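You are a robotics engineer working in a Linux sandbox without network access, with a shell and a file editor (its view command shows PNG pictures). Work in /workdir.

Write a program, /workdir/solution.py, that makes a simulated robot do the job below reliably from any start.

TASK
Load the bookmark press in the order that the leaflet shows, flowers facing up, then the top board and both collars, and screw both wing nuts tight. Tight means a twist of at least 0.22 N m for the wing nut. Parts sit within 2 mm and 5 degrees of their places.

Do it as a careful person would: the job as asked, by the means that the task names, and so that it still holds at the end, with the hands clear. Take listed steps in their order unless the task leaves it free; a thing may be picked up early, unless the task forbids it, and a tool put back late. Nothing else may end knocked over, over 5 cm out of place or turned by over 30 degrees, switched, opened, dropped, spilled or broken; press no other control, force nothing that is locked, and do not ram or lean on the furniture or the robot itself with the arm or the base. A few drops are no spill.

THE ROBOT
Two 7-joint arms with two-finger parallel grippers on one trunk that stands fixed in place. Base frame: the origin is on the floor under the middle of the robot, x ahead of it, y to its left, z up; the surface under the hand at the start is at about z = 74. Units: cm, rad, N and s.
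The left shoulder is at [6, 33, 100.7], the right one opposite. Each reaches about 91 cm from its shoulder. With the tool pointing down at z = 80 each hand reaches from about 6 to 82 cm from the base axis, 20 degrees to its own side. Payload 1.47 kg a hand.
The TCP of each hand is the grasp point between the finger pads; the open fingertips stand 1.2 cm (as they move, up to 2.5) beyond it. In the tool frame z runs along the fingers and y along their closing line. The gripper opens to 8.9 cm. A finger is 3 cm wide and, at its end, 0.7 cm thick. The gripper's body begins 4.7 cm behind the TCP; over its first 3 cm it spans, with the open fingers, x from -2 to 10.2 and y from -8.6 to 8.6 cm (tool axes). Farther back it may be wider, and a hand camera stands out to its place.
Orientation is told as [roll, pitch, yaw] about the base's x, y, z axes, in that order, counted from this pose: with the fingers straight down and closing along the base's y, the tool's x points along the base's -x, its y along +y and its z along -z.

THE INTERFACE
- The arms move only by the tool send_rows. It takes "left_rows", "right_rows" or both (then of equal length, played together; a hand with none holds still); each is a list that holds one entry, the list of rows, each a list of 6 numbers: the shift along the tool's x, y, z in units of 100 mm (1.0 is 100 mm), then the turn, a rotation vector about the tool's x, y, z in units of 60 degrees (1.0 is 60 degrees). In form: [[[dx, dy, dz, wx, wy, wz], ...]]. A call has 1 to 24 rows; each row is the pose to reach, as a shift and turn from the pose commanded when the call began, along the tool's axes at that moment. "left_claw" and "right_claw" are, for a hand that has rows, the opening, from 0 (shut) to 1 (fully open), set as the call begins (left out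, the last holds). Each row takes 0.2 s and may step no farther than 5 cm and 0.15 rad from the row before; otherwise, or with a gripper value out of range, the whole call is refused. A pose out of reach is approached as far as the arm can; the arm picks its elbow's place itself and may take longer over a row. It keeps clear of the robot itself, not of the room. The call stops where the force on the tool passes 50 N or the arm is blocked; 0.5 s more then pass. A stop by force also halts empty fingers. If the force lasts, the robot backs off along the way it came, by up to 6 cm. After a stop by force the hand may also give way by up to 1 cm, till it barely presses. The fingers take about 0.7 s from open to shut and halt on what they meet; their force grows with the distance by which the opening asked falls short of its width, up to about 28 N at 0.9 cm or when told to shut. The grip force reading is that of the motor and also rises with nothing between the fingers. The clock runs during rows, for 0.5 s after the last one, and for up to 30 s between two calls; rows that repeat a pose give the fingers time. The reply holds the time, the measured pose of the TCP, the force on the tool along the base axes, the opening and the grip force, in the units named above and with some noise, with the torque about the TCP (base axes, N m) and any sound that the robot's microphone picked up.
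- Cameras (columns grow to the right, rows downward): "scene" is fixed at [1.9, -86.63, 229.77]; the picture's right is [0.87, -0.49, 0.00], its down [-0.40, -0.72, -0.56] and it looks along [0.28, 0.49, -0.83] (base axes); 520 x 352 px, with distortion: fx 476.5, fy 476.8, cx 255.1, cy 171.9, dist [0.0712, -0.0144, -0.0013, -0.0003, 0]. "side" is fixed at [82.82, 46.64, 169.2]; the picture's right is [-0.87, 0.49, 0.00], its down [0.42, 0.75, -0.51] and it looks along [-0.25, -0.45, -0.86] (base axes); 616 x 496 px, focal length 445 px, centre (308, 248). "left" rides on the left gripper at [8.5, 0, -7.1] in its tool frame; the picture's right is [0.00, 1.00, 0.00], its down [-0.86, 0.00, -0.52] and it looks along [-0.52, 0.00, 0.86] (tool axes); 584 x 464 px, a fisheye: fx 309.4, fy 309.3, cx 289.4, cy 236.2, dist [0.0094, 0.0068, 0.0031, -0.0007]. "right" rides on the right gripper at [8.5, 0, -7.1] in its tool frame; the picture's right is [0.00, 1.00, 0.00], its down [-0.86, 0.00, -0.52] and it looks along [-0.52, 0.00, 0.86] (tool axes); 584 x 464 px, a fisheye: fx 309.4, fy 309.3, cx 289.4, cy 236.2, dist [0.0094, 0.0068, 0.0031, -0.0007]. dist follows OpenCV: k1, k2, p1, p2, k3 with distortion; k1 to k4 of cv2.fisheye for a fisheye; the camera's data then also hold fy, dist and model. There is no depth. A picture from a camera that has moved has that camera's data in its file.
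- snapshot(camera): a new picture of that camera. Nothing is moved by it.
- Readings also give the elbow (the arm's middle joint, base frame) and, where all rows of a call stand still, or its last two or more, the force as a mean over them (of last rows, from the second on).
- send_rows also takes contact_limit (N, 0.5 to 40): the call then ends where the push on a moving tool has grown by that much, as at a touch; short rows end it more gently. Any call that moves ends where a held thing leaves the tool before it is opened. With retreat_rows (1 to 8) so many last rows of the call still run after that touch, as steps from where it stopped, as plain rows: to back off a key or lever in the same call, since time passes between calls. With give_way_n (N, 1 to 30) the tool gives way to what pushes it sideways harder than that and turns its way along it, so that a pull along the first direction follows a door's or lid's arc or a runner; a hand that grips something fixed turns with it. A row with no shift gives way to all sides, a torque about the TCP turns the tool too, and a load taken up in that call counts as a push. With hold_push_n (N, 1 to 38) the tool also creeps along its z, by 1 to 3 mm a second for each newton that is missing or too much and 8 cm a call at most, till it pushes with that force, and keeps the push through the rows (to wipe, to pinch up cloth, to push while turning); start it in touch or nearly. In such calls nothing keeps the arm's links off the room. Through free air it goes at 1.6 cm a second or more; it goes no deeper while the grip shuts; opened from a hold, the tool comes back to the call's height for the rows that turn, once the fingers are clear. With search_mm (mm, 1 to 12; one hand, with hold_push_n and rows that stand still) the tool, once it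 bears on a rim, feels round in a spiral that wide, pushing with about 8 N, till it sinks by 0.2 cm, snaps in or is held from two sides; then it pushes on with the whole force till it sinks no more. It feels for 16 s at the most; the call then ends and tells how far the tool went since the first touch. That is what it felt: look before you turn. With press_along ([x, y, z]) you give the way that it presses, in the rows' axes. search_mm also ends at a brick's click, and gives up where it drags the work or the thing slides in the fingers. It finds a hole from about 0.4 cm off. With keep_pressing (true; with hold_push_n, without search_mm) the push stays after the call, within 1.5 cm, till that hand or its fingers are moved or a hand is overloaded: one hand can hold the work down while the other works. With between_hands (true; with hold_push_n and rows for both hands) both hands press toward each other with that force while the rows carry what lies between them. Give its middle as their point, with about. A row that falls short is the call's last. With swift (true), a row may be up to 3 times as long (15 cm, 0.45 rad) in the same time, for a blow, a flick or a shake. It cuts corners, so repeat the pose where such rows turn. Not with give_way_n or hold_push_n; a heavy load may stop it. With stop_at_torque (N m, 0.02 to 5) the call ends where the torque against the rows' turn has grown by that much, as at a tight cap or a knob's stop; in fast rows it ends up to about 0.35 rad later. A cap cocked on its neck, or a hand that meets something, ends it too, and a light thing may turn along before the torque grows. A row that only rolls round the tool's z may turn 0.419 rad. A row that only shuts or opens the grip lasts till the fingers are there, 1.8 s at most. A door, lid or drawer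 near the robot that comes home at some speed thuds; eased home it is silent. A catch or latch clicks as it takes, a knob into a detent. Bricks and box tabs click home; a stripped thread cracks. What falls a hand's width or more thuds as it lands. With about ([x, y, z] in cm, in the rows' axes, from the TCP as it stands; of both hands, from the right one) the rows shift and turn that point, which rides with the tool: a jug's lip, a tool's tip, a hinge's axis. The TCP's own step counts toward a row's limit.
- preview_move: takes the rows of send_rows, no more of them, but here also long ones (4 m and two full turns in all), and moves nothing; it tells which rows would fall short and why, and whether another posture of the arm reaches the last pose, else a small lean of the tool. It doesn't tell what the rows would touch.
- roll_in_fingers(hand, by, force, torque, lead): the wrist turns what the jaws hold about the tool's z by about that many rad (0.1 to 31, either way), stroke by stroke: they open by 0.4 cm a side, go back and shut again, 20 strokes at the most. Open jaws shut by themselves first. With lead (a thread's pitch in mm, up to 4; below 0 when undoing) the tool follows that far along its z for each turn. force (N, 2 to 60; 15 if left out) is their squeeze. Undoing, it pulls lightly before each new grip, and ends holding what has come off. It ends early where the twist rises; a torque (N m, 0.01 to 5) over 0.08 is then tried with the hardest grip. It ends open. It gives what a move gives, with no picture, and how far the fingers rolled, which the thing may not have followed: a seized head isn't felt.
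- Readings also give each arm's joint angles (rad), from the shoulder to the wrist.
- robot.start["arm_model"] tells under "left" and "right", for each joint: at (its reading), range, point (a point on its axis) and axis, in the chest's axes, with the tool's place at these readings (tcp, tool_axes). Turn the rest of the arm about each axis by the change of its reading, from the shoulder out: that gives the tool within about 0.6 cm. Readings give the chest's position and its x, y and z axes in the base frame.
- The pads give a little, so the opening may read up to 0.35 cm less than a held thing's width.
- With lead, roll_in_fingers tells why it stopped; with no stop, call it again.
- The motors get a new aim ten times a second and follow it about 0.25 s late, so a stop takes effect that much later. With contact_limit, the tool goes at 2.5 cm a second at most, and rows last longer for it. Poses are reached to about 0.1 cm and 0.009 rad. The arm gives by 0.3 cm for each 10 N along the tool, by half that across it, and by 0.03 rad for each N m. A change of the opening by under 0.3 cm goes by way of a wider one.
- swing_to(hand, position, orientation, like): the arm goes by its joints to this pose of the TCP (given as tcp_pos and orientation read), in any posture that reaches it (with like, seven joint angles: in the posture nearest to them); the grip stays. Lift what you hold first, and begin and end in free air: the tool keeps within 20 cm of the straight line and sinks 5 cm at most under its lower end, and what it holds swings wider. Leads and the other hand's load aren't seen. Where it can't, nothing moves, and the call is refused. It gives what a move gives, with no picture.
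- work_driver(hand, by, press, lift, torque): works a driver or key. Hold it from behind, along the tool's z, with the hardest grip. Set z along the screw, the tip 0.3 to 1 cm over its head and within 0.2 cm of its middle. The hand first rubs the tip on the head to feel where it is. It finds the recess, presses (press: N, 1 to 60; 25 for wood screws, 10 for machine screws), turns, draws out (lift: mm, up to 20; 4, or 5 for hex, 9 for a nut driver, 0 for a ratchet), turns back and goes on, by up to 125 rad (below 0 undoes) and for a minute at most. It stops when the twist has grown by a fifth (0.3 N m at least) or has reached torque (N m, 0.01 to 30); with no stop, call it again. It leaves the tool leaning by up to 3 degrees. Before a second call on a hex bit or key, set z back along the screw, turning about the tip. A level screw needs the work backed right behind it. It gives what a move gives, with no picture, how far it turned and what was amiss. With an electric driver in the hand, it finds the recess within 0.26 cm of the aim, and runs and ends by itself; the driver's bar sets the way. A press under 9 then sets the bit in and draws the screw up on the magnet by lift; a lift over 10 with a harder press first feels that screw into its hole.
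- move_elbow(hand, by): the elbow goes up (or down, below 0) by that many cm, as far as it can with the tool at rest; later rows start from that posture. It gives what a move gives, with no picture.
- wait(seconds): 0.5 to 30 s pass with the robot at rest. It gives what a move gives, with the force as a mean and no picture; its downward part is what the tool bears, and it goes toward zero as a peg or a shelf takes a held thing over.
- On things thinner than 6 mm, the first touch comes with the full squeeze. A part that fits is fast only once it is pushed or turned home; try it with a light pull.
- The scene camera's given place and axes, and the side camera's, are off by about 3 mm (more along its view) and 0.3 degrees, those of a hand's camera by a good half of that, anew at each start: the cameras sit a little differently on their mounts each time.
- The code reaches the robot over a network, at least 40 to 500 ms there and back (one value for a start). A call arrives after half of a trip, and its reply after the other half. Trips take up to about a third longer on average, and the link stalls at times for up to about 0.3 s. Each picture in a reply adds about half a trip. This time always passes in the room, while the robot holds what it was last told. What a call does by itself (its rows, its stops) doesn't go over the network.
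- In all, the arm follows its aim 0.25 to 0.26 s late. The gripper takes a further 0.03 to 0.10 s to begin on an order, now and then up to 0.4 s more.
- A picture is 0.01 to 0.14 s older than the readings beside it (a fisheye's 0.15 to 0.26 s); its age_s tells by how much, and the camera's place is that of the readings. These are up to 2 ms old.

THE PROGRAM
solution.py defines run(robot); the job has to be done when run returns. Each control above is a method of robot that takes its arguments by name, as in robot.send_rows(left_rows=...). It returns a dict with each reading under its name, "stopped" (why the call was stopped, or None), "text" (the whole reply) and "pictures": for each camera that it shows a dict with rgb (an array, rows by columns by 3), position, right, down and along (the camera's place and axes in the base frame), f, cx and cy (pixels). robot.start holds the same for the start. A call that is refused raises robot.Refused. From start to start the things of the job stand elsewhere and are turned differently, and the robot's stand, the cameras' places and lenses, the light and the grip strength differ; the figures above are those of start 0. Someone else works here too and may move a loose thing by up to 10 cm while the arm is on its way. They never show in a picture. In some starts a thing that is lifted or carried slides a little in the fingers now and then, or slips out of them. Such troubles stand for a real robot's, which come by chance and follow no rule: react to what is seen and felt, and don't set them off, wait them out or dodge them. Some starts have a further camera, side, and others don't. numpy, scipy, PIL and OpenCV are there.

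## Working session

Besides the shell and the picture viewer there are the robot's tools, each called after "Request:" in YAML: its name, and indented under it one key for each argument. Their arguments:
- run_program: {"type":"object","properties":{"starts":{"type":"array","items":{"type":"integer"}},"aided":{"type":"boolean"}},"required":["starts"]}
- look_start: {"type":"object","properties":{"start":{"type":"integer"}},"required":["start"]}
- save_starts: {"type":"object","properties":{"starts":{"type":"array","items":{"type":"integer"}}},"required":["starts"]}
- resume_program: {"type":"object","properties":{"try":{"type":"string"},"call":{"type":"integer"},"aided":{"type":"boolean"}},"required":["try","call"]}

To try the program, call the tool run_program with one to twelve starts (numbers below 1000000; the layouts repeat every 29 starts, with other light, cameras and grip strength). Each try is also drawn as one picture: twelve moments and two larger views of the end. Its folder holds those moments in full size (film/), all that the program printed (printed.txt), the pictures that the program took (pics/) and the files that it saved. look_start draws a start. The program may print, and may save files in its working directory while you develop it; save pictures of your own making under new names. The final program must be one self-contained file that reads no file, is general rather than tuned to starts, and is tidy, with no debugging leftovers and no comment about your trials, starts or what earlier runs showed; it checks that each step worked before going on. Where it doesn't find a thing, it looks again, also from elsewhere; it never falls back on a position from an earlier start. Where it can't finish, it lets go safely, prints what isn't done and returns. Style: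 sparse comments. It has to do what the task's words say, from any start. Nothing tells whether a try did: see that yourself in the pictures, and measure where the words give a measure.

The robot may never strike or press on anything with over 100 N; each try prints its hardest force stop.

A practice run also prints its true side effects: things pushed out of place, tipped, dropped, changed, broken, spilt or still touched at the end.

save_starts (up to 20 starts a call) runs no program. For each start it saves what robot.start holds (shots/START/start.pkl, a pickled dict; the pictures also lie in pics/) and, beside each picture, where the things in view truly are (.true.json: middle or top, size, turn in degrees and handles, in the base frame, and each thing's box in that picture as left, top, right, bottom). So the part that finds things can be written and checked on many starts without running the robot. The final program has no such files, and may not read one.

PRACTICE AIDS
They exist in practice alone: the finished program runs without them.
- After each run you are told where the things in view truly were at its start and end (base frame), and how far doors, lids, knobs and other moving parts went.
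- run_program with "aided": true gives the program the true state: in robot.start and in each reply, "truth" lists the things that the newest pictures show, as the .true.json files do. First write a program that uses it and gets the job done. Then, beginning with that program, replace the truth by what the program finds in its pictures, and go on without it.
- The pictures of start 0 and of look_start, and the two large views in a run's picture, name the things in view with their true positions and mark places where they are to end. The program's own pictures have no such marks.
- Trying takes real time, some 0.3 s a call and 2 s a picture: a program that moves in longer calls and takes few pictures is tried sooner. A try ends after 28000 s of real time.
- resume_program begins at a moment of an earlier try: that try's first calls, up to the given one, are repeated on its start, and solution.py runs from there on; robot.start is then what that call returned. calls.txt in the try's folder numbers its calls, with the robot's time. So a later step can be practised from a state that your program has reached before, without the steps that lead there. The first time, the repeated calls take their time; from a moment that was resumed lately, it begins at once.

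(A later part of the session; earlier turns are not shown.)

```bash
cd /workdir && cat src/c_arm.py; cat dev/x_drop.py
```

```text
# ---------------------------------------------------------------- moving


GIVE, SPLAY = 0.05, 0.027  # cm per N of downward push: up, and away from the shoulder
TWIST_RANGE = 2.5


def head_and_lean(R):
    lean = rot_onto(-UP, R[:, 2])
    x = lean.T @ R[:, 0]
    return np.arctan2(x[1], x[0]), rotvec(lean)


def turn_between(a, b):
    return norm(rotvec(a.R.T @ b.R))


class Arm:
    def __init__(self, robot, side):
        self.robot, self.side, self.reply = robot, side, robot.start
        self.sign = 1 if side == "left" else -1
        self.shoulder = vec(6, 33 * self.sign, 100.7)
        self.home = pointing_down([27, 46 * self.sign, 102], 0.55 * self.sign)
        self.fix = np.zeros(6)
        self.aim, self.doubt, self.push = self.pose, np.full(3, 0.01), 0.0
        self.dead_ends = []
        self.held, self.held_width = None, 0.0

    def reading(self, name):
        return np.array(self.reply[f"{self.side}_{name}"], float)

    @property
    def pose(self):
        turn = Rotation.from_euler("xyz", self.reading("orientation")).as_matrix()
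        return Pose(self.reading("tcp_pos"), turn @ np.diag([-1.0, 1, -1]))

    @property
    def opening(self):
        return float(self.reading("opening"))

    @property
    def elbow_sag(self):
        """How far the elbow has swung from its highest place."""
        axis = self.pose.at([0, 0, -24.7]) - self.shoulder
        top, now = np.cross(axis, UP), np.cross(axis, self.reading("elbow") - self.shoulder)
        return np.arctan2(norm(np.cross(top, now)), top @ now)

    def bearing(self, p):
        return np.arctan2(p[..., 1] - self.shoulder[1], p[..., 0] - self.shoulder[0])

    def twist(self, p, R):
        """The last joint's angle, nearly: how far the camera is turned from pointing away from the shoulder."""
        return wrap(np.arctan2(R[..., 1, 0], R[..., 0, 0]) - self.bearing(p))

    def spare_reach(self, p, R):
        z = R[..., 2]
        wrist = p - 24.7 * z - self.shoulder
        along = (wrist * z).sum(-1)
        return 64.88 - np.hypot(along, norm(wrist - along[..., None] * z) - 7.6)

    def reaches(self, p, R, spare=0.7):
        possible = (self.spare_reach(p, R) > spare) & (abs(self.twist(p, R)) < TWIST_RANGE)
        for pose in self.dead_ends:
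            possible &= (norm(p - pose.p) > 4) | ((R * pose.R).sum((-2, -1)) < 2.9)
        return possible & (norm((p - self.shoulder)[..., :2]) > 24)

    def is_at(self, pose):
        return norm(self.pose.p - pose.p) < 0.9 and turn_between(self.pose, pose) < 0.04

    def steps(self, start, end, stride=4.5, ease=False):
        """A straight way, on which the wrist turns the way that keeps it from its stop."""
        ends = []
        for pose in (start, end):
            head, lean = head_and_lean(pose.R)
            ends.append(np.r_[pose.p, self.bearing(pose.p) + wrap(head - self.bearing(pose.p)), lean])
        change = ends[1] - ends[0]
        count = np.ceil(max(1, norm(change[:3]) / stride, (abs(change[3]) + norm(change[4:])) / 0.14))
        slowing = count - 0.5 ** np.arange(1, 6) if ease and norm(change[:3]) > 0.5 * count else []
        way = ends[0] + change * np.r_[np.arange(1, count), slowing, count][:, None] / count
        return [Pose(q[:3], rot(*q[4:]) @ pointing_down(q[:3], q[3]).R) for q in way]

    def follow(self, aim, scatter, unsure=0.0):
        """Keeps track of the commanded pose, from which rows count. The readings scatter about it."""
        off, load = self.pose.p - aim.p, max(0.0, norm(self.reading("ft_force")) - 2)
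        self.doubt += np.square(unsure) + 2e-5 + (norm(off) > 0.9 + GIVE * load)
        share = self.doubt / (self.doubt + scatter ** 2 + (0.3 * load) ** 2)
        self.doubt *= 1 - share
        turned = turn_between(self.pose, aim) > 0.012 + 0.05 * norm(self.reading("wrist_torque"))
        self.aim = Pose(aim.p + share * off, self.pose.R if turned else aim.R)

    def play(self, poses, opening=None, **options):
        """Sends the poses as rows; gives the reason if they were stopped or fell short."""
        if opening is not None:
            options[f"{self.side}_claw"] = float(np.clip(opening / FULL_OPENING, 0, 1))
        before, self.push = self.push, options.get("hold_push_n", 0.0)
        if self.push:
            splay = SPLAY * (self.push - before) * heading(self.bearing(self.aim.p))
            poses = [pose.moved(-min(1, 0.4 * row) * splay) for row, pose in enumerate(poses, 1)]
        for first in range(0, len(poses), 24):
            part = poses[first:first + 24]
            rows = [self.aim.inv() * pose for pose in part]
            numbers = [np.r_[row.p / 10, rotvec(row.R) / (np.pi / 3)].tolist() for row in rows]
            self.reply = self.robot.send_rows(**{f"{self.side}_rows": [numbers]}, **options)
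            stopped = self.reply["stopped"]
            debug_move(self, part, options)  #DBG
            if stopped and "row's line" not in stopped:
                self.aim, self.doubt, self.push = self.pose, np.full(3, 1e-3), 0.0
            elif stopped or self.push:
                push = self.reading("ft_force")[2]
                self.follow(part[-1].raised_to(self.pose.p[2] - GIVE * push), 0.06, (0.06 + 0.03 * push) * UP)
            else:
                strides = norm(np.diff([np.zeros(3)] + [row.p for row in rows], axis=0))
                self.follow(part[-1], 0.06 + 0.05 * strides[-4:].max() if strides.any() else 0.2)
                stopped = None if self.is_at(part[-1]) or not strides.any() else "fell short"
            if self.held and (stopped or self.opening < 0.7 * self.held_width):
                self.check_hold()
            if stopped:
                return stopped
        return None

    def rest(self, seconds=0.5):
        self.reply = self.robot.wait(seconds=seconds)

    def check_hold(self):
        self.rest()
        if self.opening < (0.15 if self.held.small else 4):
            where, self.held = (self.pose * self.held.pose).p, None
            raise Lost(where)

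    def go(self, *corners, opening=None, stride=4.5, **options):
        poses = [self.aim]
        for corner in corners:
            poses += self.steps(poses[-1], corner, stride, ease=corner is corners[-1]) + [corner]
        return self.play(poses[1:], opening, **options)

    def rise(self, height, **options):
        return self.go(self.aim.moved(height * UP), **options)

    def feel_to(self, *corners, limit=4.0):
        """Moves slowly and stops at a touch."""
        return self.go(*corners, stride=0.4, contact_limit=limit)

    def roll(self, angle, step, pause=0, opening=None, **options):
        """Turns the upright hand clockwise, as seen from above."""
        angles = np.linspace(0, -angle, int(np.ceil(abs(angle) / step)) + 1)[1:]
        poses = [Pose(self.aim.p, rot(0, 0, a) @ self.aim.R) for a in angles]
        return self.play([self.aim] * pause + poses, opening, **options)

    def wriggle(self):
        """Rubs what it holds round in small circles, pressing lightly, so that it finds its way onto a stud."""
        shifts = [0.17 * np.sin(np.pi * t) * heading(8 * np.pi * t) for t in np.linspace(0, 1, 24)]
        self.play([self.aim.moved(shift) for shift in shifts], hold_push_n=2.5)

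    def bear_down(self, push, sideways=0.0):
        """Presses down, and shifts so that the level part of the push comes nearer to `sideways`."""
        shift = 0.02 * (self.reading("ft_force") + sideways) * [1, 1, 0]
        self.play([self.aim.moved(shift)] * 3, hold_push_n=push)

    def ease_off(self):
        """Takes the push away by degrees, so that nothing springs aside."""
        while self.push > 3:
            self.bear_down(max(1.0, self.push - 6))
        self.go(Pose(self.pose.p, self.aim.R))

    def set_jaws(self, opening):
        self.play([self.aim] * 4, opening)

    def let_go(self, opening):
        self.held = None
        self.set_jaws(opening)

    def raise_elbow(self):
        self.reply = self.robot.move_elbow(hand=self.side, by=20)
        debug("elbow", self.elbow_sag, self.pose.p - self.aim.p, self.reply["text"][:200])  #DBG
        self.follow(self.aim, 0.1, 0.06)

    def swing_home(self):
        euler = Rotation.from_matrix(self.home.R @ np.diag([-1.0, 1, -1])).as_euler("xyz")
        self.reply = self.robot.swing_to(hand=self.side, position=self.home.p.tolist(), orientation=euler.tolist(),
                                         like=[-0.55, 0, 0, 2, 0, 1.2, 0])
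        self.follow(self.home, 0.1)

    def look(self):
        picture = self.robot.snapshot(camera=self.side)["pictures"][self.side]
        debug_look(self)  #DBG
        return View(picture, self.fix, self.pose, self.opening)


def hand_boxes(opening, held=None):
    """The gripper, and what it holds, as boxes: (pose in the tool's axes, low corner, high corner)."""
    tip, inner = fingertip(opening), opening / 2
    boxes = [([-2.2, -8.6, -8], [2.2, 8.6, -4.7]), ([0, -4.5, -12], [10.2, 4.5, -4.7]), ([-5, -6, -27], [9, 6, -7.7]),
             ([-1.6, -inner - 2.2, -5], [1.6, inner + 2.2, tip - 3.7]),
             ([-1.5, inner, -4], [1.5, inner + 0.75, tip]), ([-1.5, -inner - 0.75, -4], [1.5, -inner, tip])]
    boxes = [(Pose([0, 0, 0]), vec(*low), vec(*high)) for low, high in boxes]
    return boxes + [part_box(held)] if held else boxes


def part_box(thing):
    half = np.array(thing.size[:2]) / 2
    return thing.pose, np.r_[-half, 0], np.r_[half, STUD_TOP]


def clearance(tool, boxes, cloud):
    """The least distance from the boxes, riding on the tool, to the points of the cloud."""
    near = tool.local(cloud[(abs(cloud[:, :2] - tool.p[:2]) < 26).all(1)])
    gaps = [9.0]
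    for pose, low, high in boxes if len(near) else ():
        points = pose.local(near)
        gaps.append(norm(np.maximum(np.maximum(low - points, points - high), 0)).min())
    return min(gaps)


def finger_corners(opening):
    return grid([-1.5, 1.5], [-opening / 2 - 0.7, -opening / 2, opening / 2, opening / 2 + 0.7], [fingertip(opening)])


class Grip:
    """A way to hold a part: the tool's pose in the part's axes. Only a plain one will do to fit the part."""

    def __init__(self, kind, cost, head, lean=0.0, roll=0.0, skew=0.0, offset=0.0, depth=0.0):
        length, width, height = SIZE[kind]
        across = {"collar": 2.0, "nut": 3.8 if abs(skew) > 1 else 1.4}.get(kind, width)
        self.kind, self.cost, self.skew = kind, cost, skew
        self.width = across
        self.plain = not (roll or skew) and (lean <= 0.2 and abs(offset) <= 2.5 if length > 5 else not (lean or offset))
        if length > 5:
            self.opening = min(FULL_OPENING, (width + 3 * abs(np.sin(skew))) / np.cos(skew) + 1.4)
        else:
            self.opening = 5.6 if skew else across + 2.0
        R = pointing_down([0, 0, 0], head + skew, lean, roll).R
        bite = R @ vec(-1.5 * min(1, lean / 0.6), 0, fingertip(across))
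        lowest = (grid([-1.5], [-across / 2, across / 2], [fingertip(across)]) @ R.T)[:, 2].max()
        self.pose = Pose(offset * heading(head) + [-bite[0], -bite[1], height - depth - lowest], R)
        self.feet = self.pose.at(np.r_[finger_corners(across), finger_corners(self.opening)])


@functools.lru_cache(None)
def grips(kind):
    """All the grips for a kind of part, the best first."""
    leans, height = (0, 0.1, 0.2, 0.35, 0.5, 0.65, 0.8, 0.95), SIZE[kind][2]
    if kind == "collar":
        ways = [Grip(kind, 4 * lean + abs(offset), head, lean, offset=offset, depth=0.85)
                for head in np.arange(24) * np.pi / 12 for lean in leans for offset in either_way(0.7)]
    elif kind == "nut":
        ways = [Grip(kind, 4 * lean + 3 * abs(skew), head, lean, skew=skew, depth=1.9) for head in (0, np.pi)
                for lean in leans for skew in either_way(0.25, 0.5, 1.35, 1.57)]
    else:
        depths = (height - 0.2, 0.65, 0.35) if height > 1 else (height + 0.35, height - 0.03)
        ways = []
        for head, lean, roll, skew, offset, depth in itertools.product(
                (0, np.pi), leans, either_way(0.08, 0.2, 0.4), either_way(0.2, 0.4, 0.55), either_way(2.3, 4.5, 6.5), depths):
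            cost = 3 * lean + 9 * abs(roll) + 7 * abs(skew) + 0.2 * abs(offset) + 2 * (depths[0] - depth)
            if cost < 10.5 and (abs(roll) < 0.3 or not skew):
                ways.append(Grip(kind, cost, head, lean, roll, skew, offset, depth))
    ways.sort(key=lambda way: way.cost)
    return ways, np.array([way.pose.p for way in ways]), np.array([way.pose.R for way in ways])


_RNG = {}
def _start_no():
    import re
    m = re.search(r'start(\d+)', os.getcwd())
    return int(m.group(1)) if m else 1
_fetch = Job.fetch
def fetch(self, kind):
    arm = _fetch(self, kind); key = (len(self.layers), str(self.on_stud)); n = _start_no()
    rng = _RNG.setdefault('rng', np.random.default_rng(n))
    if n % 2 == 0 and key not in _RNG:
        _RNG[key] = 1
        if rng.random() < (0.8 if arm.held.small else 0.2):
            if arm.held.small:
                goal = self.on_tip(arm, self.free_stud(arm), 0.0, vec(7.5, 0, 4.1))
            else:
                goal = self.seat_for(arm, kind, arm.held.pose).raised_to(TIP_Z + 0.9) * arm.held.pose.inv()
            way = [arm.aim]
            for c in self.route(arm, goal): way += arm.steps(way[-1], c, 3.5)
            k = max(2, int(rng.uniform(.3, 1) * len(way) + 1))
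            arm.play(way[1:k]); debug('INJECT', kind, (arm.pose * arm.held.pose).p, 'base', self.base.pose.local((arm.pose * arm.held.pose).p))
            held, arm.held = arm.held, None
            arm.play((way[k:] + way[-1:] * 3)[:3], opening=8.8); arm.set_jaws(0); arm.held = held
    return arm
Job.fetch = fetch
```

```bash
cd /workdir && cat src/b_see.py
```

```text
# ---------------------------------------------------------------- seeing


class View:
    """A hand camera's picture. `fix` is that camera's mounting error, shared by its views."""

    def __init__(self, picture, fix, tool, opening):
        self.rgb, self.fix, self.tool = picture["rgb"].astype(np.float32), fix, tool
        u, _, v = np.linalg.svd(np.array([picture[k] for k in ("right", "down", "along")], float).T)
        self.given = Pose(picture["position"], u @ v)
        self.focal = vec(picture["f"], picture.get("fy", picture["f"]))
        self.centre = vec(picture["cx"], picture["cy"])
        self.lens = np.r_[np.array(picture["dist"])[3::-1], 1]
        rows, cols = np.indices(self.rgb.shape[:2])
        self.free = (np.hypot(cols - self.centre[0], rows - self.centre[1]) < 325).astype(np.uint8)
        self.free = cv2.copyMakeBorder(self.free[3:-3, 3:-3], 3, 3, 3, 3, cv2.BORDER_CONSTANT, value=0)
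        inner, tip = opening / 2, fingertip(opening)
        self.hide(tool.at(grid([-2, 2], [-4, 0, 4], [-4.4, -6])))
        for side in (-1, 1):
            self.hide(tool.at(grid([-1.65, 1.65], [side * (inner - 0.1), side * (inner + 1.1)], [tip, tip - 4.5])))
            knuckle = grid([-1.7, 1.7], [side * inner, side * (inner + 2.0)], [tip - 3.9])
            self.hide(tool.at(np.r_[knuckle, grid([-1.7, 1.7], [side * 2.5, side * 7.5], [-5.0, -6.0])]))

    @property
    def camera(self):
        return self.given * Pose(self.fix[:3], rot(*self.fix[3:]))

    def pixel(self, points):
        q = self.camera.local(points)
        r = np.hypot(q[..., 0], q[..., 1]) + 1e-9
        angle = np.minimum(np.arctan2(r, q[..., 2]), 1.5)
        return q[..., :2] * (angle * np.polyval(self.lens, angle ** 2) / r)[..., None] * self.focal + self.centre

    def hide(self, points):
        cv2.fillConvexPoly(self.free, cv2.convexHull(self.pixel(points).round().astype(np.int32)), 0)

    def read(self, image, pixels):
        pixels = pixels.astype(np.float32)
        return cv2.remap(image, pixels[..., 0], pixels[..., 1], cv2.INTER_LINEAR)

    def sees(self, points):
        return self.read(self.free, self.pixel(points)[None])[0] > 0

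    def colours(self, points):
        """Log colours at those of the points that are in sight."""
        return np.log(self.read(self.rgb, self.pixel(points)[None])[0][self.sees(points)] + 10)


def line(a, b, count):
    a, b = np.array(a, float), np.array(b, float)
    return a + (b - a) * ((np.arange(count) + 0.5) / count)[:, None], np.tile((b - a) / norm(b - a), (count, 1))


def arc(x, z, radius, count, middle=0.0, span=2 * np.pi):
    a = middle + span * ((np.arange(count) + 0.5) / count - 0.5)
    return np.c_[x + radius * np.cos(a), radius * np.sin(a), 0 * a + z], np.c_[-np.sin(a), np.cos(a), 0 * a]


def flanks(x, low, high, radius, eye, count):
    side = radius * heading(np.arctan2(eye[1], eye[0] - x) + np.pi / 2)
    return [line(vec(x, 0, low) + s * side, vec(x, 0, high) + s * side, count) for s in (-1, 1)]


def outline(kind, eye):
    """A part's edges as seen from `eye`, in its own axes: features of (points, tangents)."""
    if kind == "tip":
        return [arc(0, 0, TIP_R, 20)]
    if kind == "studs":
        return [arc(x, STUD_TOP, TIP_R, 16) if abs(eye[0] - x) + abs(eye[1]) < 0.45 * (eye[2] - STUD_TOP)
                else join(flanks(x, STUD_TOP - 1.6, STUD_TOP - 0.1, STUD_R, eye, 10)) for x in (-STUD_X, STUD_X)]
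    length, width, height = SIZE[kind]
    facing = np.arctan2(eye[1], eye[0])
    if kind == "rest":
        return [join([line([x + d, y - 4, height], [x + d, y + 4, height], 8)
                      for x in (-RAIL_X, RAIL_X) for d in (-0.38, 0.38)]) for y in SLOTS]
    if kind == "collar":
        return [arc(0, height, 1.0, 32), arc(0, height, 0.35, 14)]
    if kind == "nut":
        hub = [arc(0, HUB_TOP, HUB_R, 20, s * np.pi / 2, 2.4) for s in (-1, 1)]
        foot = [arc(0, 0, HUB_R, 5, facing + s * 0.7, 0.6) for s in (-1, 1)]
        wings = [[line([s * 0.7, y, 1.2], [s * 1.2, y, 2.0], 3) for y in (-0.15, 0.15)]
                 + [line([s * 1.2, y, 2.05], [s * 1.8, y, 2.0], 4) for y in (-0.15, 0.15)] for s in (-1, 1)]
        return [join(hub), join(foot)] + [join(w) for w in wings]
    bevel = 0.05 * (height > 1)
    x, y = length / 2 - bevel, width / 2 - bevel
    features = []
    for s in (-1, 1):
        for a, b, count, outside in (([-x + 0.3, s * y], [x - 0.3, s * y], 32, s * eye[1] > y),
                                     ([s * x, -y + 0.3], [s * x, y - 0.3], 14, s * eye[0] > x)):
            z = height / 2 if outside and height < 1 else height - bevel / 2
            features.append(line(a + [z], b + [z], count))
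    if kind == "base":
        return features + outline("studs", eye)
    return features + [arc(s * STUD_X, height, HOLE_R, 12) for s in (-1, 1)]


def join(features):
    return tuple(np.concatenate(part) for part in zip(*features))


def match_edges(view, thing, reach, faintest=0.03):
    """Searches `reach` pixels across each edge. Gives points, pixel errors, their gradients and features."""
    features = outline(thing.kind, thing.pose.local(view.camera.p))
    label = np.concatenate([np.full(len(f[0]), i) for i, f in enumerate(features)])
    local, tangents = join(features)
    points = thing.pose.at(local)
    pixels = view.pixel(points)
    slope = np.stack([view.pixel(points + 0.01 * axis) - pixels for axis in np.eye(3)], -1) / 0.01
    along = np.einsum("nij,nj->ni", slope, tangents @ thing.pose.R.T)
    along /= norm(along)[:, None] + 1e-9
    across = along[:, ::-1] * [1, -1]
    steps = np.arange(-reach - 1, reach + 1.01, 0.5)
    probes = pixels[:, None] + across[:, None] * steps[:, None]
    profile = sum(view.read(view.rgb, probes + k * along[:, None]) for k in (-0.8, 0, 0.8)) / 3
    strength = norm(tint((profile[:, 2:] - profile[:, :-2]) / (profile.mean(1, keepdims=True) + 25)))
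    a, b, c = strength[:, :-2], strength[:, 1:-1], strength[:, 2:]
    peaks = np.sqrt(b) * (b >= a) * (b > c) * np.exp(-0.8 * (steps[2:-2] / reach) ** 2)
    pick = np.arange(len(points)), peaks.argmax(1)
    error = steps[2:-2][pick[1]] + 0.25 * (a - c)[pick] / np.minimum((a - 2 * b + c)[pick], -1e-6)
    error[(b[pick] < faintest) | (peaks[pick] == 0)] = 99
    seen = view.read(view.free, probes[:, [0, len(steps) // 2, -1]]).all(1)
    return points[seen], error[seen], np.einsum("ni,nij->nj", across, slope)[seen], label[seen]


def tint(change):
    """Weighs a relative change of colour: hue counts for more than brightness, which the wood grain varies."""
    return 1.4 * (change - 0.55 * change.mean(-1, keepdims=True))


def support(view, thing):
    """For each feature in sight, the share of it that the picture bears out."""
    _, error, _, label = match_edges(view, thing, 3, 0.055)
    return {i: np.mean(abs(error[label == i]) < 1.1) for i in set(label) if (label == i).sum() > 4}


def pose_rows(points, gradient, pose):
    return np.c_[gradient @ pose.R, np.cross(points - pose.p, gradient) @ pose.R]


def weights(error, reach):
    return (abs(error) < 50) / (1 + (error / (0.25 * reach)) ** 2) / 0.6 ** 2


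FLAT = vec(9, 9, 0.01, 0.001, 0.001, 1)
LOOSE = vec(9, 9, 1, 0.3, 0.1, 1)


def refine(views, thing, slack=FLAT, reaches=(7, 7, 5, 4, 3, 2, 2)):
    """Fits the part's pose to the pictures; `slack` is how far it may be off along and about its own axes."""
    thing, total = Thing(thing.kind, thing.pose, thing.score), np.zeros(6)
    for reach in reaches:
        points, error, gradient, _ = join([match_edges(view, thing, reach) for view in views])
        rows, w = pose_rows(points, gradient, thing.pose), weights(error, reach)
        stiffness = np.diag(1 / slack ** 2)
        step = np.linalg.solve(rows.T * w @ rows + stiffness + np.eye(6), rows.T * w @ error - stiffness @ total)
        thing.pose, total = thing.pose * Pose(step[:3], rot(*step[3:])), total + step
    return thing


def calibrate(views, things):
    """Adjusts both cameras' mounting errors together with the poses of level parts."""
    fixes = list({id(v.fix): v.fix for v in views}.values())
    slot = {id(f): 6 * i for i, f in enumerate(fixes + things)}
    slack = np.r_[np.tile([0.3] * 3 + [0.004] * 3, len(fixes)), np.tile(FLAT / 3, len(things))]
    total = np.r_[np.concatenate(fixes), np.zeros(6 * len(things))]
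    for reach in (8, 7, 6, 5, 4, 3, 3, 2, 2, 2):
        lhs, rhs = np.diag(1 / slack ** 2), -total / slack ** 2
        for view, thing in itertools.product(views, things):
            points, error, gradient, _ = match_edges(view, thing, reach)
            rows = np.c_[-pose_rows(points, gradient, view.camera), pose_rows(points, gradient, thing.pose)]
            index = np.r_[slot[id(view.fix)] + np.arange(6), slot[id(thing)] + np.arange(6)]
            w = weights(error, reach)
            lhs[np.ix_(index, index)] += rows.T * w @ rows
            rhs[index] += rows.T * w @ error
        steps = np.linalg.solve(lhs, rhs).reshape(-1, 6)
        total += steps.ravel()
        for fix, step in zip(fixes, steps):
            fix += step
        for thing, step in zip(things, steps[len(fixes):]):
            thing.pose = thing.pose * Pose(step[:3], rot(*step[3:]))


class Plan:
    """A picture redrawn from above at height z, as a field of edge directions."""
    PAD = 45

    def __init__(self, view, z, cell, soft):
        self.z, self.cell = z, cell
        eye = view.camera.p
        span = min(48.0, 2.0 * (eye[2] - z))
        low, high = np.maximum(eye[:2] - span, [15, -75]), np.minimum(eye[:2] + span, [108, 75])
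        x, y = np.meshgrid(*(np.arange(a, b, cell) for a, b in zip(low, high)))
        self.points = np.stack([x, y, 0 * x + z], -1)
        pixels = view.pixel(self.points)
        seen = view.read(view.free, pixels) * (norm(self.points[..., :2] - eye[:2]) < span)
        self.seen = cv2.erode(seen, np.ones((3, 3))) > 0
        image = cv2.GaussianBlur(view.read(cv2.GaussianBlur(view.rgb, (0, 0), 0.6), pixels), (0, 0), 0.7)
        image = tint(np.log(image + 25))
        slope = (cv2.Sobel(image, -1, 0, 1) - 1j * cv2.Sobel(image, -1, 1, 0)) / 8
        field = (slope ** 2).sum(-1) / ((abs(slope) ** 2).sum(-1) + soft ** 2) * self.seen
        self.field = [np.pad(cv2.GaussianBlur(part.astype(np.float32), (0, 0), 0.6), self.PAD)
                      for part in (field.real, field.imag)]

    def response(self, points, tangents):
        """How well a feature fits at each place of the plan."""
        rows, cols = self.seen.shape
        total = np.zeros((rows, cols), np.float32)
        for (j, i), (x, y) in zip(np.rint(points[:, :2] / self.cell).astype(int) + self.PAD, tangents[:, :2]):
            c, s = (part[i:i + rows, j:j + cols] for part in self.field)
            total += cv2.addWeighted(c, x * x - y * y, s, 2 * x * y, 0)
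        return np.maximum(total / len(points), 0) + 0.03

    def candidates(self, features, yaws, floor, apart):
        """The places and yaws at which all the features fit, best first."""
        maps = np.array([np.prod([self.response(p @ rot(0, 0, yaw).T, t @ rot(0, 0, yaw).T) for p, t in features], 0)
                         for yaw in yaws])
        best = maps.max(0) ** (1 / len(features))
        peaks = (best > floor) & (best == cv2.dilate(best, np.ones((int(apart / self.cell) | 1,) * 2)))
        found = [(best[i, j], self.points[i, j], yaws[maps[:, i, j].argmax()]) for i, j in np.argwhere(peaks)]
        return sorted(found, key=lambda f: -f[0])[:16]


def rectangle(kind):
    x, y = SIZE[kind][0] / 2, SIZE[kind][1] / 2
    return ([line([-x, s * y, 0], [x, s * y, 0], 14) for s in (-1, 1)]
            + [line([s * x, -y, 0], [s * x, y, 0], 6) for s in (-1, 1)])


def hues(colours):
    """Green and blue against red."""
    return colours[..., 1] - colours[..., 0], colours[..., 2] - colours[..., 0]


def plate_kind(view, pose, height):
    """Tells the plates apart by their flowers and colour; None where the picture doesn't show it."""
    face, middle, rims = (view.colours(pose.at(grid(np.linspace(-x, x, 40), ys, [height])))
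                          for x, ys in ((7.5, np.linspace(-2, 2, 11)), (3, [-0.5, 0, 0.5]), (3, [-2.3, 2.3])))
    if len(face) < 300 or min(len(middle), len(rims)) < 40:
        return None
    green, blue = hues(face)
    if np.mean((green < -0.25) & (blue > green + 0.35)) > 0.1:
        return "white"
    leaves = np.mean((green > 0.05) & (blue < green - 0.25))
    if np.percentile(blue, 40) > -0.3 and np.mean(blue < green - 0.3) > 0.03:
        return "pink" if leaves > 0.11 else "blue"
    if leaves > 0.11:
        return "pink"
    if np.median(middle[:, 1]) < np.median(rims[:, 1]) - 0.35:
        return "board"
    if np.median(face[:, 0]) > np.log(255):
        return None
    return "felt" if np.median(blue) > -0.45 else "card"


def quality(view, thing, hidden=0):
    """The share of the part's outline that the picture bears out; 0 if more than `hidden` features are unseen."""
    shares = list(support(view, thing).values())
    if len(shares) < len(outline(thing.kind, UP)) - hidden:
        return 0.0
    return float(np.mean(shares))


def borne_out(view, plate):
    return quality(view, plate, hidden=2) > 0.75 and min(support(view, plate).values()) > 0.25


def lay_flat(views, thing):
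    """Refits a plate as lying level, if it nearly does so on the table or on a rest."""
    for z in (TABLE, TABLE + RAIL_TOP):
        if abs(thing.pose.p[2] - z) < 0.5 and thing.pose.tilt < 0.2:
            flat = Thing(thing.kind, level(*thing.pose.p[:2], z, thing.pose.yaw), thing.score)
            flat = refine(views, flat, FLAT, (5, 4, 3, 2, 2))
            misfit = [np.minimum(abs(join([match_edges(v, t, 3) for v in views])[1]), 1.5).mean() for t in (flat, thing)]
            if misfit[0] < misfit[1] + 0.08:
                return flat
    return thing


def best_fit(views, guesses, reaches):
    """The best of the fits from these guesses and from the last one rolled, since a side may pass for an edge."""
    pivot = Pose([0, 0, guesses[-1].size[2]])
    rolled = [Thing(guesses[-1].kind, guesses[-1].pose * pivot * Pose([0, 0, 0], rot(roll, 0, 0)) * pivot.inv())
              for roll in (-0.24, -0.12, 0.12, 0.24)]
    fits = [refine(views, guess, LOOSE, reaches) for guess in guesses + rolled]
    return lay_flat(views, max(fits, key=lambda fit: sum(quality(view, fit, 4) for view in views)))


def fit_plate(view, guess):
    """The plate that lies about as the guess does, of whatever kind its face shows; None if there is none."""
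    guess = refine([view], guess, LOOSE, (4, 4, 3, 3, 2, 2))
    kind = quality(view, guess) > 0.7 and plate_kind(view, guess.pose, guess.size[2])
    if not kind:
        return None
    plate = Thing(kind, guess.pose * Pose([0, 0, guess.size[2] - SIZE[kind][2]]))
    plate = lay_flat([view], refine([view], plate, LOOSE, (4, 3, 3, 2, 2)))
    plate.score = quality(view, plate)
    whole = plate.score > 0.8 and min(support(view, plate).values()) > 0.3
    return plate if whole and -1.2 < plate.body(30)[:, 2].min() - TABLE < 2.8 else None


def spot_plates(view):
    plan, found = Plan(view, TABLE + 1.6, 0.3, 0.07), []
    for score, p, yaw in plan.candidates(rectangle("card"), np.arange(60) * np.pi / 60, 0.24, 2.5):
        shapes = [("card", 0)] + [("board", roll) for roll in either_way(0.3) if score > 0.35]
        fits = (fit_plate(view, Thing(kind, level(*p, yaw) * Pose([0, 0, -SIZE[kind][2]], rot(roll, 0, 0))))
                for kind, roll in shapes)
        found += itertools.islice(filter(None, fits), 1)
    return distinct(found)


def spot_fallen(views, kind, about):
    """Plates of that kind round about a place, however they lie."""
    found = []
    for view in views:
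        places = Plan(view, TABLE + 2, 0.3, 0.07).candidates(rectangle(kind), np.arange(60) * np.pi / 60, 0.12, 1.8)
        for (_, p, yaw), roll in itertools.product(places, (0, 0.55, -0.55)):
            if norm((p - about)[:2]) < 16:
                guess = Thing(kind, level(*p, yaw) * Pose([0, 0, -0.4], rot(roll, 0, 0)))
                plate = refine(views, guess, vec(9, 9, 2, 0.4, 0.2, 1), (16, 14, 12, 10, 8, 6, 4, 3, 2))
                plate.score = np.mean([quality(other, plate, 3) for other in views])
                if plate.score > 0.65:
                    found.append(plate)
    found = [lay_flat(views, plate) for plate in distinct(found, coincide)]
    return [plate for plate in found if sum(looks_like(view, plate) for view in views) > len(views) / 2]


def looks_like(view, plate):
    """False if the face is that of another kind of plate. Bare wood and card look alike, and at times felt."""
    alike = {"base": ("card",), "card": ("felt",), "felt": ("card",)}.get(plate.kind, ())
    return plate_kind(view, plate.pose, plate.size[2]) in (plate.kind, None, *alike)


def spot_press(view, kind="base", z=TABLE):
    """The press, by its uppermost part, which is of that kind and has its underside at z."""
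    plan, found = Plan(view, z + SIZE[kind][2], 0.3, 0.07), []
    for _, p, yaw in plan.candidates(rectangle(kind), np.arange(60) * np.pi / 60, 0.24, 2.5):
        top = refine([view], Thing(kind, level(*p[:2], z, yaw)), FLAT, (5, 4, 3, 3, 2, 2))
        studs = 1.0 if kind == "board" else quality(view, Thing("studs", top.pose.raised_to(TABLE)), 1)
        top.score = (2 * edge_share(view, top) + studs) / 3
        if top.score > 0.75 and looks_like(view, top):
            found.append(top)
    return distinct(found)


def edge_share(view, plate):
    """How well the picture bears out a plate's sides and ends, of which one may be out of sight."""
    shares = [share for feature, share in support(view, plate).items() if feature < 4]
    return float(np.mean(shares)) if len(shares) > 2 else 0.0


def spot_tip(view, expected, reach=0.45):
    """Where the bright tip of a stud is, seen from above; None if it isn't near the expected place."""
    shifts = grid(*[np.arange(-reach, reach + 0.01, 0.03)] * 2, [0])
    disc, rim = (view.read(view.rgb, view.pixel(expected + shifts[:, None] + ring)).min(-1) for ring in
                 (np.r_[arc(0, 0, 0.16, 10)[0], arc(0, 0, 0.06, 3)[0]], arc(0, 0, 0.275, 16)[0]))
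    score = np.log((np.percentile(disc, 20, axis=1) + 20) / (np.percentile(rim, 75, axis=1) + 20))
    tip = refine([view], Thing("tip", Pose(expected + shifts[score.argmax()])), FLAT, (2, 2, 2))
    debug("tip", tip.pose.p - expected, score.max(), quality(view, tip))  #DBG
    return tip.pose.p if score.max() > 0.15 and score.max() + quality(view, tip) > 0.8 else None


def wing_yaw(view, nut):
    """The yaw at which the most grey lies where the tops of the wings would be."""
    tops = np.array([[s * x, 0, z] for s in (-1, 1) for x, z in ((0.9, 1.6), (1.1, 1.9), (1.35, 2.1), (1.6, 2.05))])
    yaws = np.arange(45) * np.pi / 45
    points = np.array([(Pose(nut.pose.p, nut.pose.R @ rot(0, 0, nut_yaw))).at(tops) for nut_yaw in yaws])
    blue = np.log(view.read(view.rgb, view.pixel(points)) + 10) @ vec(-0.7, 0, 1)
    return yaws[blue.mean(1).argmax()]


def small_kind(view, p):
    """Whether the ring round `p` is brass or steel, as against what lies about it."""
    ring, about = view.colours(p + arc(0, 0, 0.52, 16)[0]), view.colours(p + arc(0, 0, 2.3, 24)[0])
    if len(ring) < 12 or len(about) < 12:
        return None
    green, blue = hues(np.median(ring, 0))
    table_green, table_blue = hues(np.median(about, 0))
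    if not (-0.55 < table_green < -0.03 and table_blue < -0.15):
        return None
    if np.median(ring[:, :2]) > np.log(255):
        return "glare"
    if blue - green < table_blue - table_green - 0.12 or (green > table_green + 0.1 and blue < green - 0.3):
        return "collar"
    return "nut" if blue > table_blue + 0.2 and blue > -0.45 else None


def spot_small(view, z=TABLE):
    """The collars and nuts that stand at that height."""
    plan, found = Plan(view, z + 0.95, 0.12, 0.1), []
    for kind, radius in (("collar", 1.0), ("nut", HUB_R)):
        rings = [arc(0, 0, radius, 8, a, np.pi / 2) for a in np.arange(4) * np.pi / 2] + [arc(0, 0, 0.33, 8)]
        for score, p, _ in plan.candidates(rings, [0], 0.3, 1.5):
            if small_kind(view, p) in (kind, "glare"):
                part = Thing(kind, level(*p[:2], z))
                if kind == "nut":
                    part.pose = level(*p[:2], z, wing_yaw(view, part))
                part = refine([view], part, FLAT, (3, 3, 2, 2))
                part.score = score + 0.3 * quality(view, part)
                if part.score > 0.55:
                    found.append(part)
    return distinct(found)


def same_place(a, b):
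    return a.small == b.small and norm((a.pose.p - b.pose.p)[:2]) < (1.5 if a.small else 3.5)


def coincide(a, b):
    return norm(a.pose.p - b.pose.p) < 0.8 and abs(wrap(a.pose.yaw - b.pose.yaw, np.pi)) < 0.06


def distinct(things, same=same_place):
    """Keeps the best of those that claim the same place."""
    kept = []
    for thing in sorted(things, key=lambda t: -t.score):
        if not any(same(thing, other) for other in kept):
            kept.append(thing)
    return kept


def spot_rests(views, plates):
    """The rests under the plates that lie on rails."""
    rests = []
    for plate in plates:
        if abs(plate.pose.p[2] - TABLE - RAIL_TOP) < 0.15 and plate.pose.tilt < 0.02:
            for y in SLOTS:
                rest = Thing("rest", (plate.pose * Pose([0, -y, 0])).raised_to(TABLE))
                slots = rest.pose.at(grid([0], SLOTS, [RAIL_TOP]))
                shares = [support(view, rest) for view in views]
                rest.score = sum(2.0 if min(norm(p.pose.p - slot) for p in plates) < 0.8
                                 else np.mean([s[i] for s in shares if i in s] or [0]) for i, slot in enumerate(slots))
                rests.append(rest)
    kept = []
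    for rest in sorted(rests, key=lambda t: -t.score):
        if rest.score > 4.5 and all(norm(rest.pose.p - other.pose.p) > 27 for other in kept):
            kept.append(rest)
    return kept


def spot_leaflet(views):
    """The middle of the leaflet's lower edge: a long step from wood to white paper."""
    cell = 0.5
    x, y = np.meshgrid(np.arange(60, 105, cell), np.arange(-65, 65, cell))
    white, count = np.zeros(x.shape), np.full(x.shape, 0.1)
    for view in views:
        pixels = view.pixel(np.stack([x, y, 0 * x + TABLE], -1))
        seen = view.read(view.free, pixels)
        white += seen * (hues(np.log(view.read(view.rgb, pixels) + 10))[1] > -0.33)
        count += seen
    best = (0.5, None)
    for yaw in np.linspace(-0.3, 0.3, 21):
        kernel = np.zeros((111, 111))
        for xs, ys, weight in (([0.5, 1], np.arange(-20.5, 21, cell), 1), ([-0.5, -1], np.arange(-20.5, 21, cell), -0.7),
                               ([0.5, 1], [-24, -23, -22, 22, 23, 24], -0.3)):
            index = np.rint(level(0, 0, 0, yaw).at(grid(xs, ys, [0]))[:, 1::-1] / cell).astype(int) + 55
            np.add.at(kernel, tuple(index.T), weight / len(index))
        score = cv2.filter2D(white / count, -1, kernel, borderType=cv2.BORDER_CONSTANT)
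        if score.max() > best[0]:
            best = score.max(), level(x.flat[score.argmax()], y.flat[score.argmax()], TABLE, yaw)
    return best[1]
```

```bash
cd /workdir && for s in 132 124 126 120; do echo == $s; grep -n -E "INJECT|LOST|DONE|drag|fetch|restage|searched|Not done|caught" runs/017_start$s/log.txt | cut -c1-220 | tail -32; done; cat dev/mont.py
```

```text
== 132
32:[31] fetch felt [ 70.803 -24.347  75.216] right True cost 0.000 skew 0.000 [-0.    -0.     1.885]
42:[40] INJECT felt [46.363 -0.941 83.804] base [-3.237  1.154  9.812]
46:[44] LOST felt [43.936  1.413 82.214]
55:[55] searched felt [(array([59.486, 22.454, 75.2  ]), np.float64(0.0016617789171060892), 6.916666666666667), (array([45.811, -1.541, 75.843]), np.float64(0.12812125895789844), np.float64(0.984375))]
56:[55] fetch felt [59.486 22.454 75.2  ] left False cost 0.000 skew 0.000 [0.    0.    1.885]
65:[63] restage [59.495 22.454 75.2  ]
72:[70] fetch felt [59.495 22.454 75.2  ] left False cost 0.000 skew 0.000 [0.    0.    1.885]
80:[77] restage [59.495 22.454 75.2  ]
87:[83] fetch felt [59.495 22.454 75.2  ] left False cost 0.000 skew 0.000 [0.    0.    1.885]
95:[90] restage [59.495 22.454 75.2  ]
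102:[97] fetch felt [59.495 22.454 75.2  ] left False cost 0.000 skew 0.000 [0.    0.    1.885]
110:[104] restage [59.495 22.454 75.2  ]
117:[111] fetch felt [59.495 22.454 75.2  ] left False cost 0.000 skew 0.000 [0.    0.    1.885]
125:[118] restage [59.495 22.454 75.2  ]
132:[125] fetch felt [59.495 22.454 75.2  ] left False cost 0.000 skew 0.000 [0.    0.    1.885]
140:[132] restage [59.495 22.454 75.2  ]
147:[138] fetch felt [59.495 22.454 75.2  ] left False cost 0.000 skew 0.000 [0.    0.    1.885]
155:[145] restage [59.495 22.454 75.2  ]
162:[152] fetch felt [59.495 22.454 75.2  ] left False cost 0.000 skew 0.000 [0.    0.    1.885]
170:[159] restage [59.495 22.454 75.2  ]
177:[166] fetch felt [59.495 22.454 75.2  ] left False cost 0.000 skew 0.000 [0.    0.    1.885]
185:[173] restage [59.495 22.454 75.2  ]
192:[179] fetch felt [59.495 22.454 75.2  ] left False cost 0.000 skew 0.000 [0.    0.    1.885]
200:[186] restage [59.495 22.454 75.2  ]
== 124
227:[197] LOST felt [41.542  3.686 74.   ]
231:[203] searched felt [(array([42.68 ,  0.923, 74.937]), np.float64(0.41153407815628623), np.float64(0.9947916666666666))]
232:[203] drag felt [42.68   0.923 74.937] 0.412 0.000 3.000 1.963 0.000 0 0.000 left [41.532  3.695 74.   ] 2.735
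241:[212] LOST felt [41.532  3.695 74.   ]
245:[218] searched felt [(array([42.647,  0.957, 74.924]), np.float64(0.4099525449783493), np.float64(0.9925595238095238))]
246:[218] drag felt [42.647  0.957 74.924] 0.410 0.000 3.000 1.963 0.000 0 0.000 left [41.499  3.729 74.   ] 2.735
255:[227] LOST felt [41.499  3.729 74.   ]
259:[233] searched felt [(array([42.649,  0.984, 74.951]), np.float64(0.41286989171012217), np.float64(0.980654761904762))]
260:[233] drag felt [42.649  0.984 74.951] 0.413 0.000 3.000 1.963 0.000 0 0.000 left [41.501  3.755 74.   ] 2.736
269:[242] LOST felt [41.501  3.755 74.   ]
273:[248] searched felt [(array([42.632,  1.018, 74.876]), np.float64(0.40597956167308935), np.float64(0.9965277777777778))]
274:[248] drag felt [42.632  1.018 74.876] 0.406 0.000 3.000 1.571 0.000 0 0.000 left [42.632  4.018 74.   ] 2.736
283:[257] LOST felt [42.632  4.018 74.   ]
287:[263] searched felt [(array([42.637,  1.05 , 74.955]), np.float64(0.41324486732303906), np.float64(0.9806547619047619))]
288:[263] drag felt [42.637  1.05  74.955] 0.413 0.000 3.000 1.571 0.000 0 0.000 left [42.637  4.05  74.   ] 2.735
297:[272] LOST felt [42.637  4.05  74.   ]
301:[278] searched felt [(array([42.647,  1.088, 74.929]), np.float64(0.4084385367760389), np.float64(0.9982638888888888))]
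302:[278] drag felt [42.647  1.088 74.929] 0.408 0.000 3.000 1.571 0.000 0 0.000 left [42.647  4.088 74.   ] 2.735
311:[287] LOST felt [42.647  4.088 74.   ]
315:[293] searched felt [(array([42.655,  1.113, 74.893]), np.float64(0.40081270525303786), np.float64(0.9846230158730158))]
316:[293] drag felt [42.655  1.113 74.893] 0.401 0.000 3.000 1.571 0.000 0 0.000 left [42.655  4.113 74.   ] 2.734
325:[302] LOST felt [42.655  4.113 74.   ]
329:[308] searched felt [(array([42.639,  1.159, 74.902]), np.float64(0.40155217417253836), np.float64(0.9885912698412699))]
330:[308] drag felt [42.639  1.159 74.902] 0.402 0.000 3.000 1.571 0.000 0 0.000 left [42.639  4.159 74.   ] 2.733
339:[317] LOST felt [42.639  4.159 74.   ]
343:[323] searched felt [(array([42.627,  1.178, 74.935]), np.float64(0.40199833071985985), np.float64(0.9925595238095238))]
344:[323] drag felt [42.627  1.178 74.935] 0.402 0.000 3.000 1.571 0.000 0 0.000 left [42.627  4.178 74.   ] 2.734
353:[332] LOST felt [42.627  4.178 74.   ]
357:[338] searched felt [(array([42.657,  1.234, 74.869]), np.float64(0.39851034559048093), np.float64(0.9885912698412699))]
358:[338] drag felt [42.657  1.234 74.869] 0.399 0.000 3.000 1.571 0.000 0 0.000 left [42.657  4.234 74.   ] 2.733
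367:[347] LOST felt [42.657  4.234 74.   ]
371:[353] searched felt [(array([42.654,  1.258, 74.881]), np.float64(0.3952606887152959), np.float64(0.9885912698412699))]
== 126
32:[31] fetch felt [ 67.125 -22.497  75.222] right True cost 0.000 skew 0.000 [0.    0.    1.885]
41:[39] INJECT felt [55.247 10.384 82.217] base [ 0.023 -0.014  8.221]
45:[43] LOST felt [55.227 10.364 82.217]
50:[45] fetch pink [ 50.746 -24.056  75.194] right True cost 0.000 skew 0.000 [0.    0.    1.885]
59:[53] INJECT pink [55.201 10.41  82.318] base [-0.011  0.078  8.318]
63:[57] LOST pink [55.212 10.282 82.277]
68:[59] fetch card [ 58.927 -23.279  75.198] right True cost 0.000 skew 0.000 [0.    0.    1.885]
77:[67] INJECT card [ 58.17  -15.029  83.711] base [ -0.162 -25.517   9.711]
81:[71] LOST card [55.27  10.283 82.281]
93:[88] searched card [(array([43.998, 33.427, 75.203]), np.float64(0.03609727177858583), 0.921875), (array([ 58.185, -13.391,  75.385]), np.float64(0.03870591053716775), 0.8153848162071845)]
94:[88] fetch card [43.998 33.427 75.203] left True cost 0.000 skew 0.000 [0.    0.    1.885]
113:[103] DONE card
114:[103] fetch white [52.219 33.409 75.202] left True cost 0.000 skew 0.000 [0.    0.    1.885]
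133:[118] DONE white
134:[118] fetch card [ 58.185 -13.391  75.385] left True cost 0.000 skew 0.000 [-0.    -0.     1.885]
139:[123] fetch card [ 57.983 -13.746  75.528] right True cost 0.460 skew 0.000 [2.3   0.    1.885]
162:[143] DONE card
163:[143] fetch blue [ 42.579 -24.837  75.2  ] right True cost 0.000 skew 0.000 [0.    0.    1.885]
182:[158] DONE blue
183:[158] fetch felt [60.345 33.73  74.666] left True cost 0.000 skew 0.000 [0.    0.    1.885]
187:[161] fetch felt [60.437 33.331 75.129] left True cost 0.000 skew 0.000 [0.    0.    1.885]
196:[169] INJECT felt [55.811 12.357 83.613] base [0.797 1.922 9.613]
200:[173] LOST felt [55.25  10.409 82.143]
225:[214] searched felt [(array([55.174, 13.88 , 75.735]), np.float64(0.5274154504826468), 0.8492063492063492)]
226:[214] drag felt [55.174 13.88  75.735] 0.527 6.000 9.000 0.785 -6.500 0.350 0.500 right [67.209 18.151 74.   ] -0.320
232:[220] drag felt [55.265 14.122 76.27 ] 0.949 0.000 12.000 0.393 0.000 0.350 1.570 left [66.352 18.715 74.   ] 0.124
242:[230] LOST felt [66.352 18.715 74.   ]
247:[237] searched felt [(array([55.081, 14.024, 75.898]), np.float64(0.9124512329091913), np.float64(0.9126984126984127))]
248:[237] drag felt [55.081 14.024 75.898] 0.912 6.000 9.000 0.785 -6.500 0.350 0.500 right [67.197 18.534 74.   ] -0.279
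258:[247] LOST felt [67.197 18.534 74.   ]
263:[254] searched felt [(array([55.954, 13.772, 75.989]), np.float64(0.9640350751196788), np.float64(0.7066798941798943))]
== 120
330:[286] restage [68.  3. 74.]
336:[291] fetch nut [68.  3. 74.] left True cost 0.000 skew 0.000 [-0.    -0.     2.727]
344:[299] INJECT nut [42.947 11.766 82.7  ] base [-2.66   0.465  8.703]
348:[303] LOST nut [30.558 15.769 82.75 ]
350:[305] searched nut [(array([75.636,  8.536, 74.   ]), np.float64(3.264841697284819e-05), np.float32(3.2486334)), (array([41.998, 12.034, 79.499]), np.float64(0.00010418295165937499), np.float32(0.7293651))]
351:[305] fetch nut [41.998 12.034 79.499] left True cost 0.000 skew 0.000 [-0.    -0.     2.727]
535:[458] DONE nut
536:[458] fetch nut [75.636  8.536 74.   ] left False cost 1.400 skew 0.000 [-0.045  0.     3.088]
543:[465] restage [71. 12. 74.]
549:[471] fetch nut [71. 12. 74.] left True cost 0.000 skew 0.000 [0.    0.    2.727]
557:[479] INJECT nut [57.404 12.746 82.489] base [12.4    2.663  8.489]
561:[483] LOST nut [47.024 13.694 82.768]
564:[487] searched nut [(array([62.209, 12.136, 74.   ]), np.float64(3.2721694624451566e-05), np.float32(0.8663683))]
565:[487] fetch nut [62.209 12.136 74.   ] left True cost 0.000 skew 0.000 [-0.    -0.     2.727]
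567:[489] fetch nut [60.969 12.658 74.001] left True cost 0.000 skew 0.000 [-0.    -0.     2.727]
576:[499] restage [47. 18. 74.]
582:[505] fetch nut [47. 18. 74.] right True cost 0.000 skew 0.000 [0.    0.    2.727]
586:[509] LOST nut [47. 18. 74.]
590:[513] searched nut [(array([47.427, 17.732, 74.   ]), np.float64(6.447848331268276e-05), np.float32(0.87443525))]
591:[513] fetch nut [47.427 17.732 74.   ] right True cost 0.000 skew 0.000 [0.    0.    2.727]
595:[517] fetch nut [48.447 17.24  74.001] right True cost 0.000 skew 0.000 [0.    0.    2.727]
604:[527] restage [47.  3. 74.]
610:[533] fetch nut [47.  3. 74.] left True cost 0.000 skew 0.000 [-0.    -0.     2.727]
614:[537] fetch nut [48.227  3.668 74.001] left False cost 1.400 skew 0.000 [-0.045  0.     3.088]
617:[540] fetch nut [47.2    2.972 74.003] left True cost 0.000 skew 0.000 [-0.    -0.     2.727]
620:[543] fetch nut [48.259  3.672 74.004] left False cost 1.500 skew 0.500 [ 0.    -0.     2.727]
622:[545] fetch nut [47.888  3.785 74.004] left False cost 0.800 skew 0.000 [-0.012  0.     2.975]
624:[547] fetch nut [47.19   2.923 74.005] left True cost 0.000 skew 0.000 [-0.    -0.     2.727]
627:[550] fetch nut [48.211  3.675 74.006] left False cost 1.400 skew 0.000 [-0.045  0.     3.088]
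630:[553] fetch nut [47.164  2.989 74.008] left True cost 0.000 skew 0.000 [-0.    -0.     2.727]
633:[556] fetch nut [48.278  3.678 74.008] left False cost 1.400 skew 0.000 [-0.045  0.     3.088]
636:[559] fetch nut [47.175  2.983 74.011] left True cost 0.000 skew 0.000 [-0.    -0.     2.727]
"""mont.py run out callA callB ... [crop=x0,y0,x1,y1] [k=2] [cols=3]: montage of the pictures taken at these calls"""
import sys,glob,pickle,cv2,numpy as np
run=glob.glob(f'/workdir/runs/{sys.argv[1]}*')[0]; o=dict(a.split('=') for a in sys.argv[3:] if '=' in a); calls=[int(a) for a in sys.argv[3:] if '=' not in a]
L=pickle.load(open(run+'/looks.pkl','rb')); P=sorted(glob.glob(run+'/pics/*.png')); P=P[len(P)-len(L):]
ims=[]
for c in calls:
    i=int(np.argmin([abs(l[0]-c) for l in L])); im=cv2.imread(P[i])
    if 'crop' in o: x0,y0,x1,y1=map(int,o['crop'].split(',')); im=im[y0:y1,x0:x1]
    k=float(o.get('k',1)); im=cv2.resize(im,None,fx=k,fy=k,interpolation=cv2.INTER_CUBIC); cv2.putText(im,str(L[i][0]),(4,16),0,.55,(0,0,255),2); ims.append(im)
n=int(o.get('cols',3))
while len(ims)%n: ims.append(0*ims[0])
cv2.imwrite(f'/workdir/view/{sys.argv[2]}.png',np.vstack([np.hstack(ims[i:i+n]) for i in range(0,len(ims),n)]))
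```

```bash
cd /workdir && python dev/mont.py 017_start132 a 46 48 55 cols=3 && python dev/mont.py 017_start124 b 203 205 214 cols=3 && python dev/mont.py 017_start126 c 214 222 237 cols=3 && python dev/mont.py 017_start120 d 489 517 537 cols=3 && python -c "
import cv2,numpy as np
cv2.imwrite('view/a.png',np.vstack([cv2.imread(f'view/{n}.png') for n in 'abcd']))" && sed -n 232,245p runs/017_start124/log.txt | cut -c1-250
```

```text
[203] drag felt [42.68   0.923 74.937] 0.412 0.000 3.000 1.963 0.000 0 0.000 left [41.532  3.695 74.   ] 2.735
[204]  mv l 15 [42.71  1.01 83.03] err [-0.05 -0.1   0.11] op 8.85 F [-0.7  0.1 -1.1] Tz 0.01 sag 0.06 J7 -0.06 {left_claw:1.000} 
[206]  mv l 8 [44.71  5.68 87.02] err [-0.02 -0.01  0.08] op 8.85 F [-0.5 -0.6  0.4] Tz 0.01 sag 0.03 J7 -0.14 {left_claw:1.000} 
[208]  mv l 8 [42.86  1.05 82.9 ] err [ 0.11 -0.05 -0.04] op 8.82 F [0.2 0.1 0.5] Tz 0.01 sag 0.07 J7 -0.06 {left_claw:1.000} 
[208] seen felt [42.623  0.944 75.014] [-0.057  0.021  0.077] dyaw -0.000 tilt 0.419 {0:0.938 1:1.000 2:0.969 3:0.714 4:0.500 5:1.000}
[209]  mv l 10 [42.82  1.04 79.4 ] err [ 0.06 -0.07 -0.02] op 2.00 F [0.3 0.3 0.1] Tz 0.00 sag 0.09 J7 -0.09 {left_claw:0.226} 
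[210]  mv l 8 [42.81  0.97 78.33] err [ 0.05 -0.14  1.41] op 2.00 F [-0.2 -0.4  0.5] Tz -0.02 sag 0.09 J7 -0.10 {contact_limit:2} stopped in row 5 (left hand): the force on the tool changed by as much as was asked; the c
[211]  mv l 23 [41.61  3.94 77.81] err [ 0.08 -0.01 -0.51] op 2.00 F [0.2 0.2 3. ] Tz -0.03 sag 0.09 J7 -0.13 {hold_push_n:4 press_along:[0.0, -1.2246467991473532e-16, 1.0]} 
[212]  mv l 11 [41.65  3.9  82.65] err [ 0.12 -0.05 -0.04] op 2.00 F [-0.2 -1.2  0.4] Tz 0.00 sag 0.06 J7 -0.08  
[212] LOST felt [41.532  3.695 74.   ]
[213]  mv l 9 [41.52  3.63 95.97] err [-0.01 -0.07 -0.03] op 8.88 F [ 0.9  0.4 -0.7] Tz 0.02 sag 0.02 J7 0.01 {left_claw:1.000} 
[215]  mv l 10 [41.65  3.74 99.98] err [ 0.12  0.04 -0.02] op 8.88 F [-0.4 -0.5 -0.3] Tz 0.03 sag 0.02 J7 1.21 {left_claw:1.000} 
[217]  mv l 19 [ 41.58   3.71 100.05] err [0.05 0.01 0.05] op 8.88 F [ 0.   0.3 -0.5] Tz 0.01 sag 0.02 J7 -1.19 {left_claw:1.000} 
[218] searched felt [(array([42.647,  0.957, 74.924]), np.float64(0.4099525449783493), np.float64(0.9925595238095238))]
```

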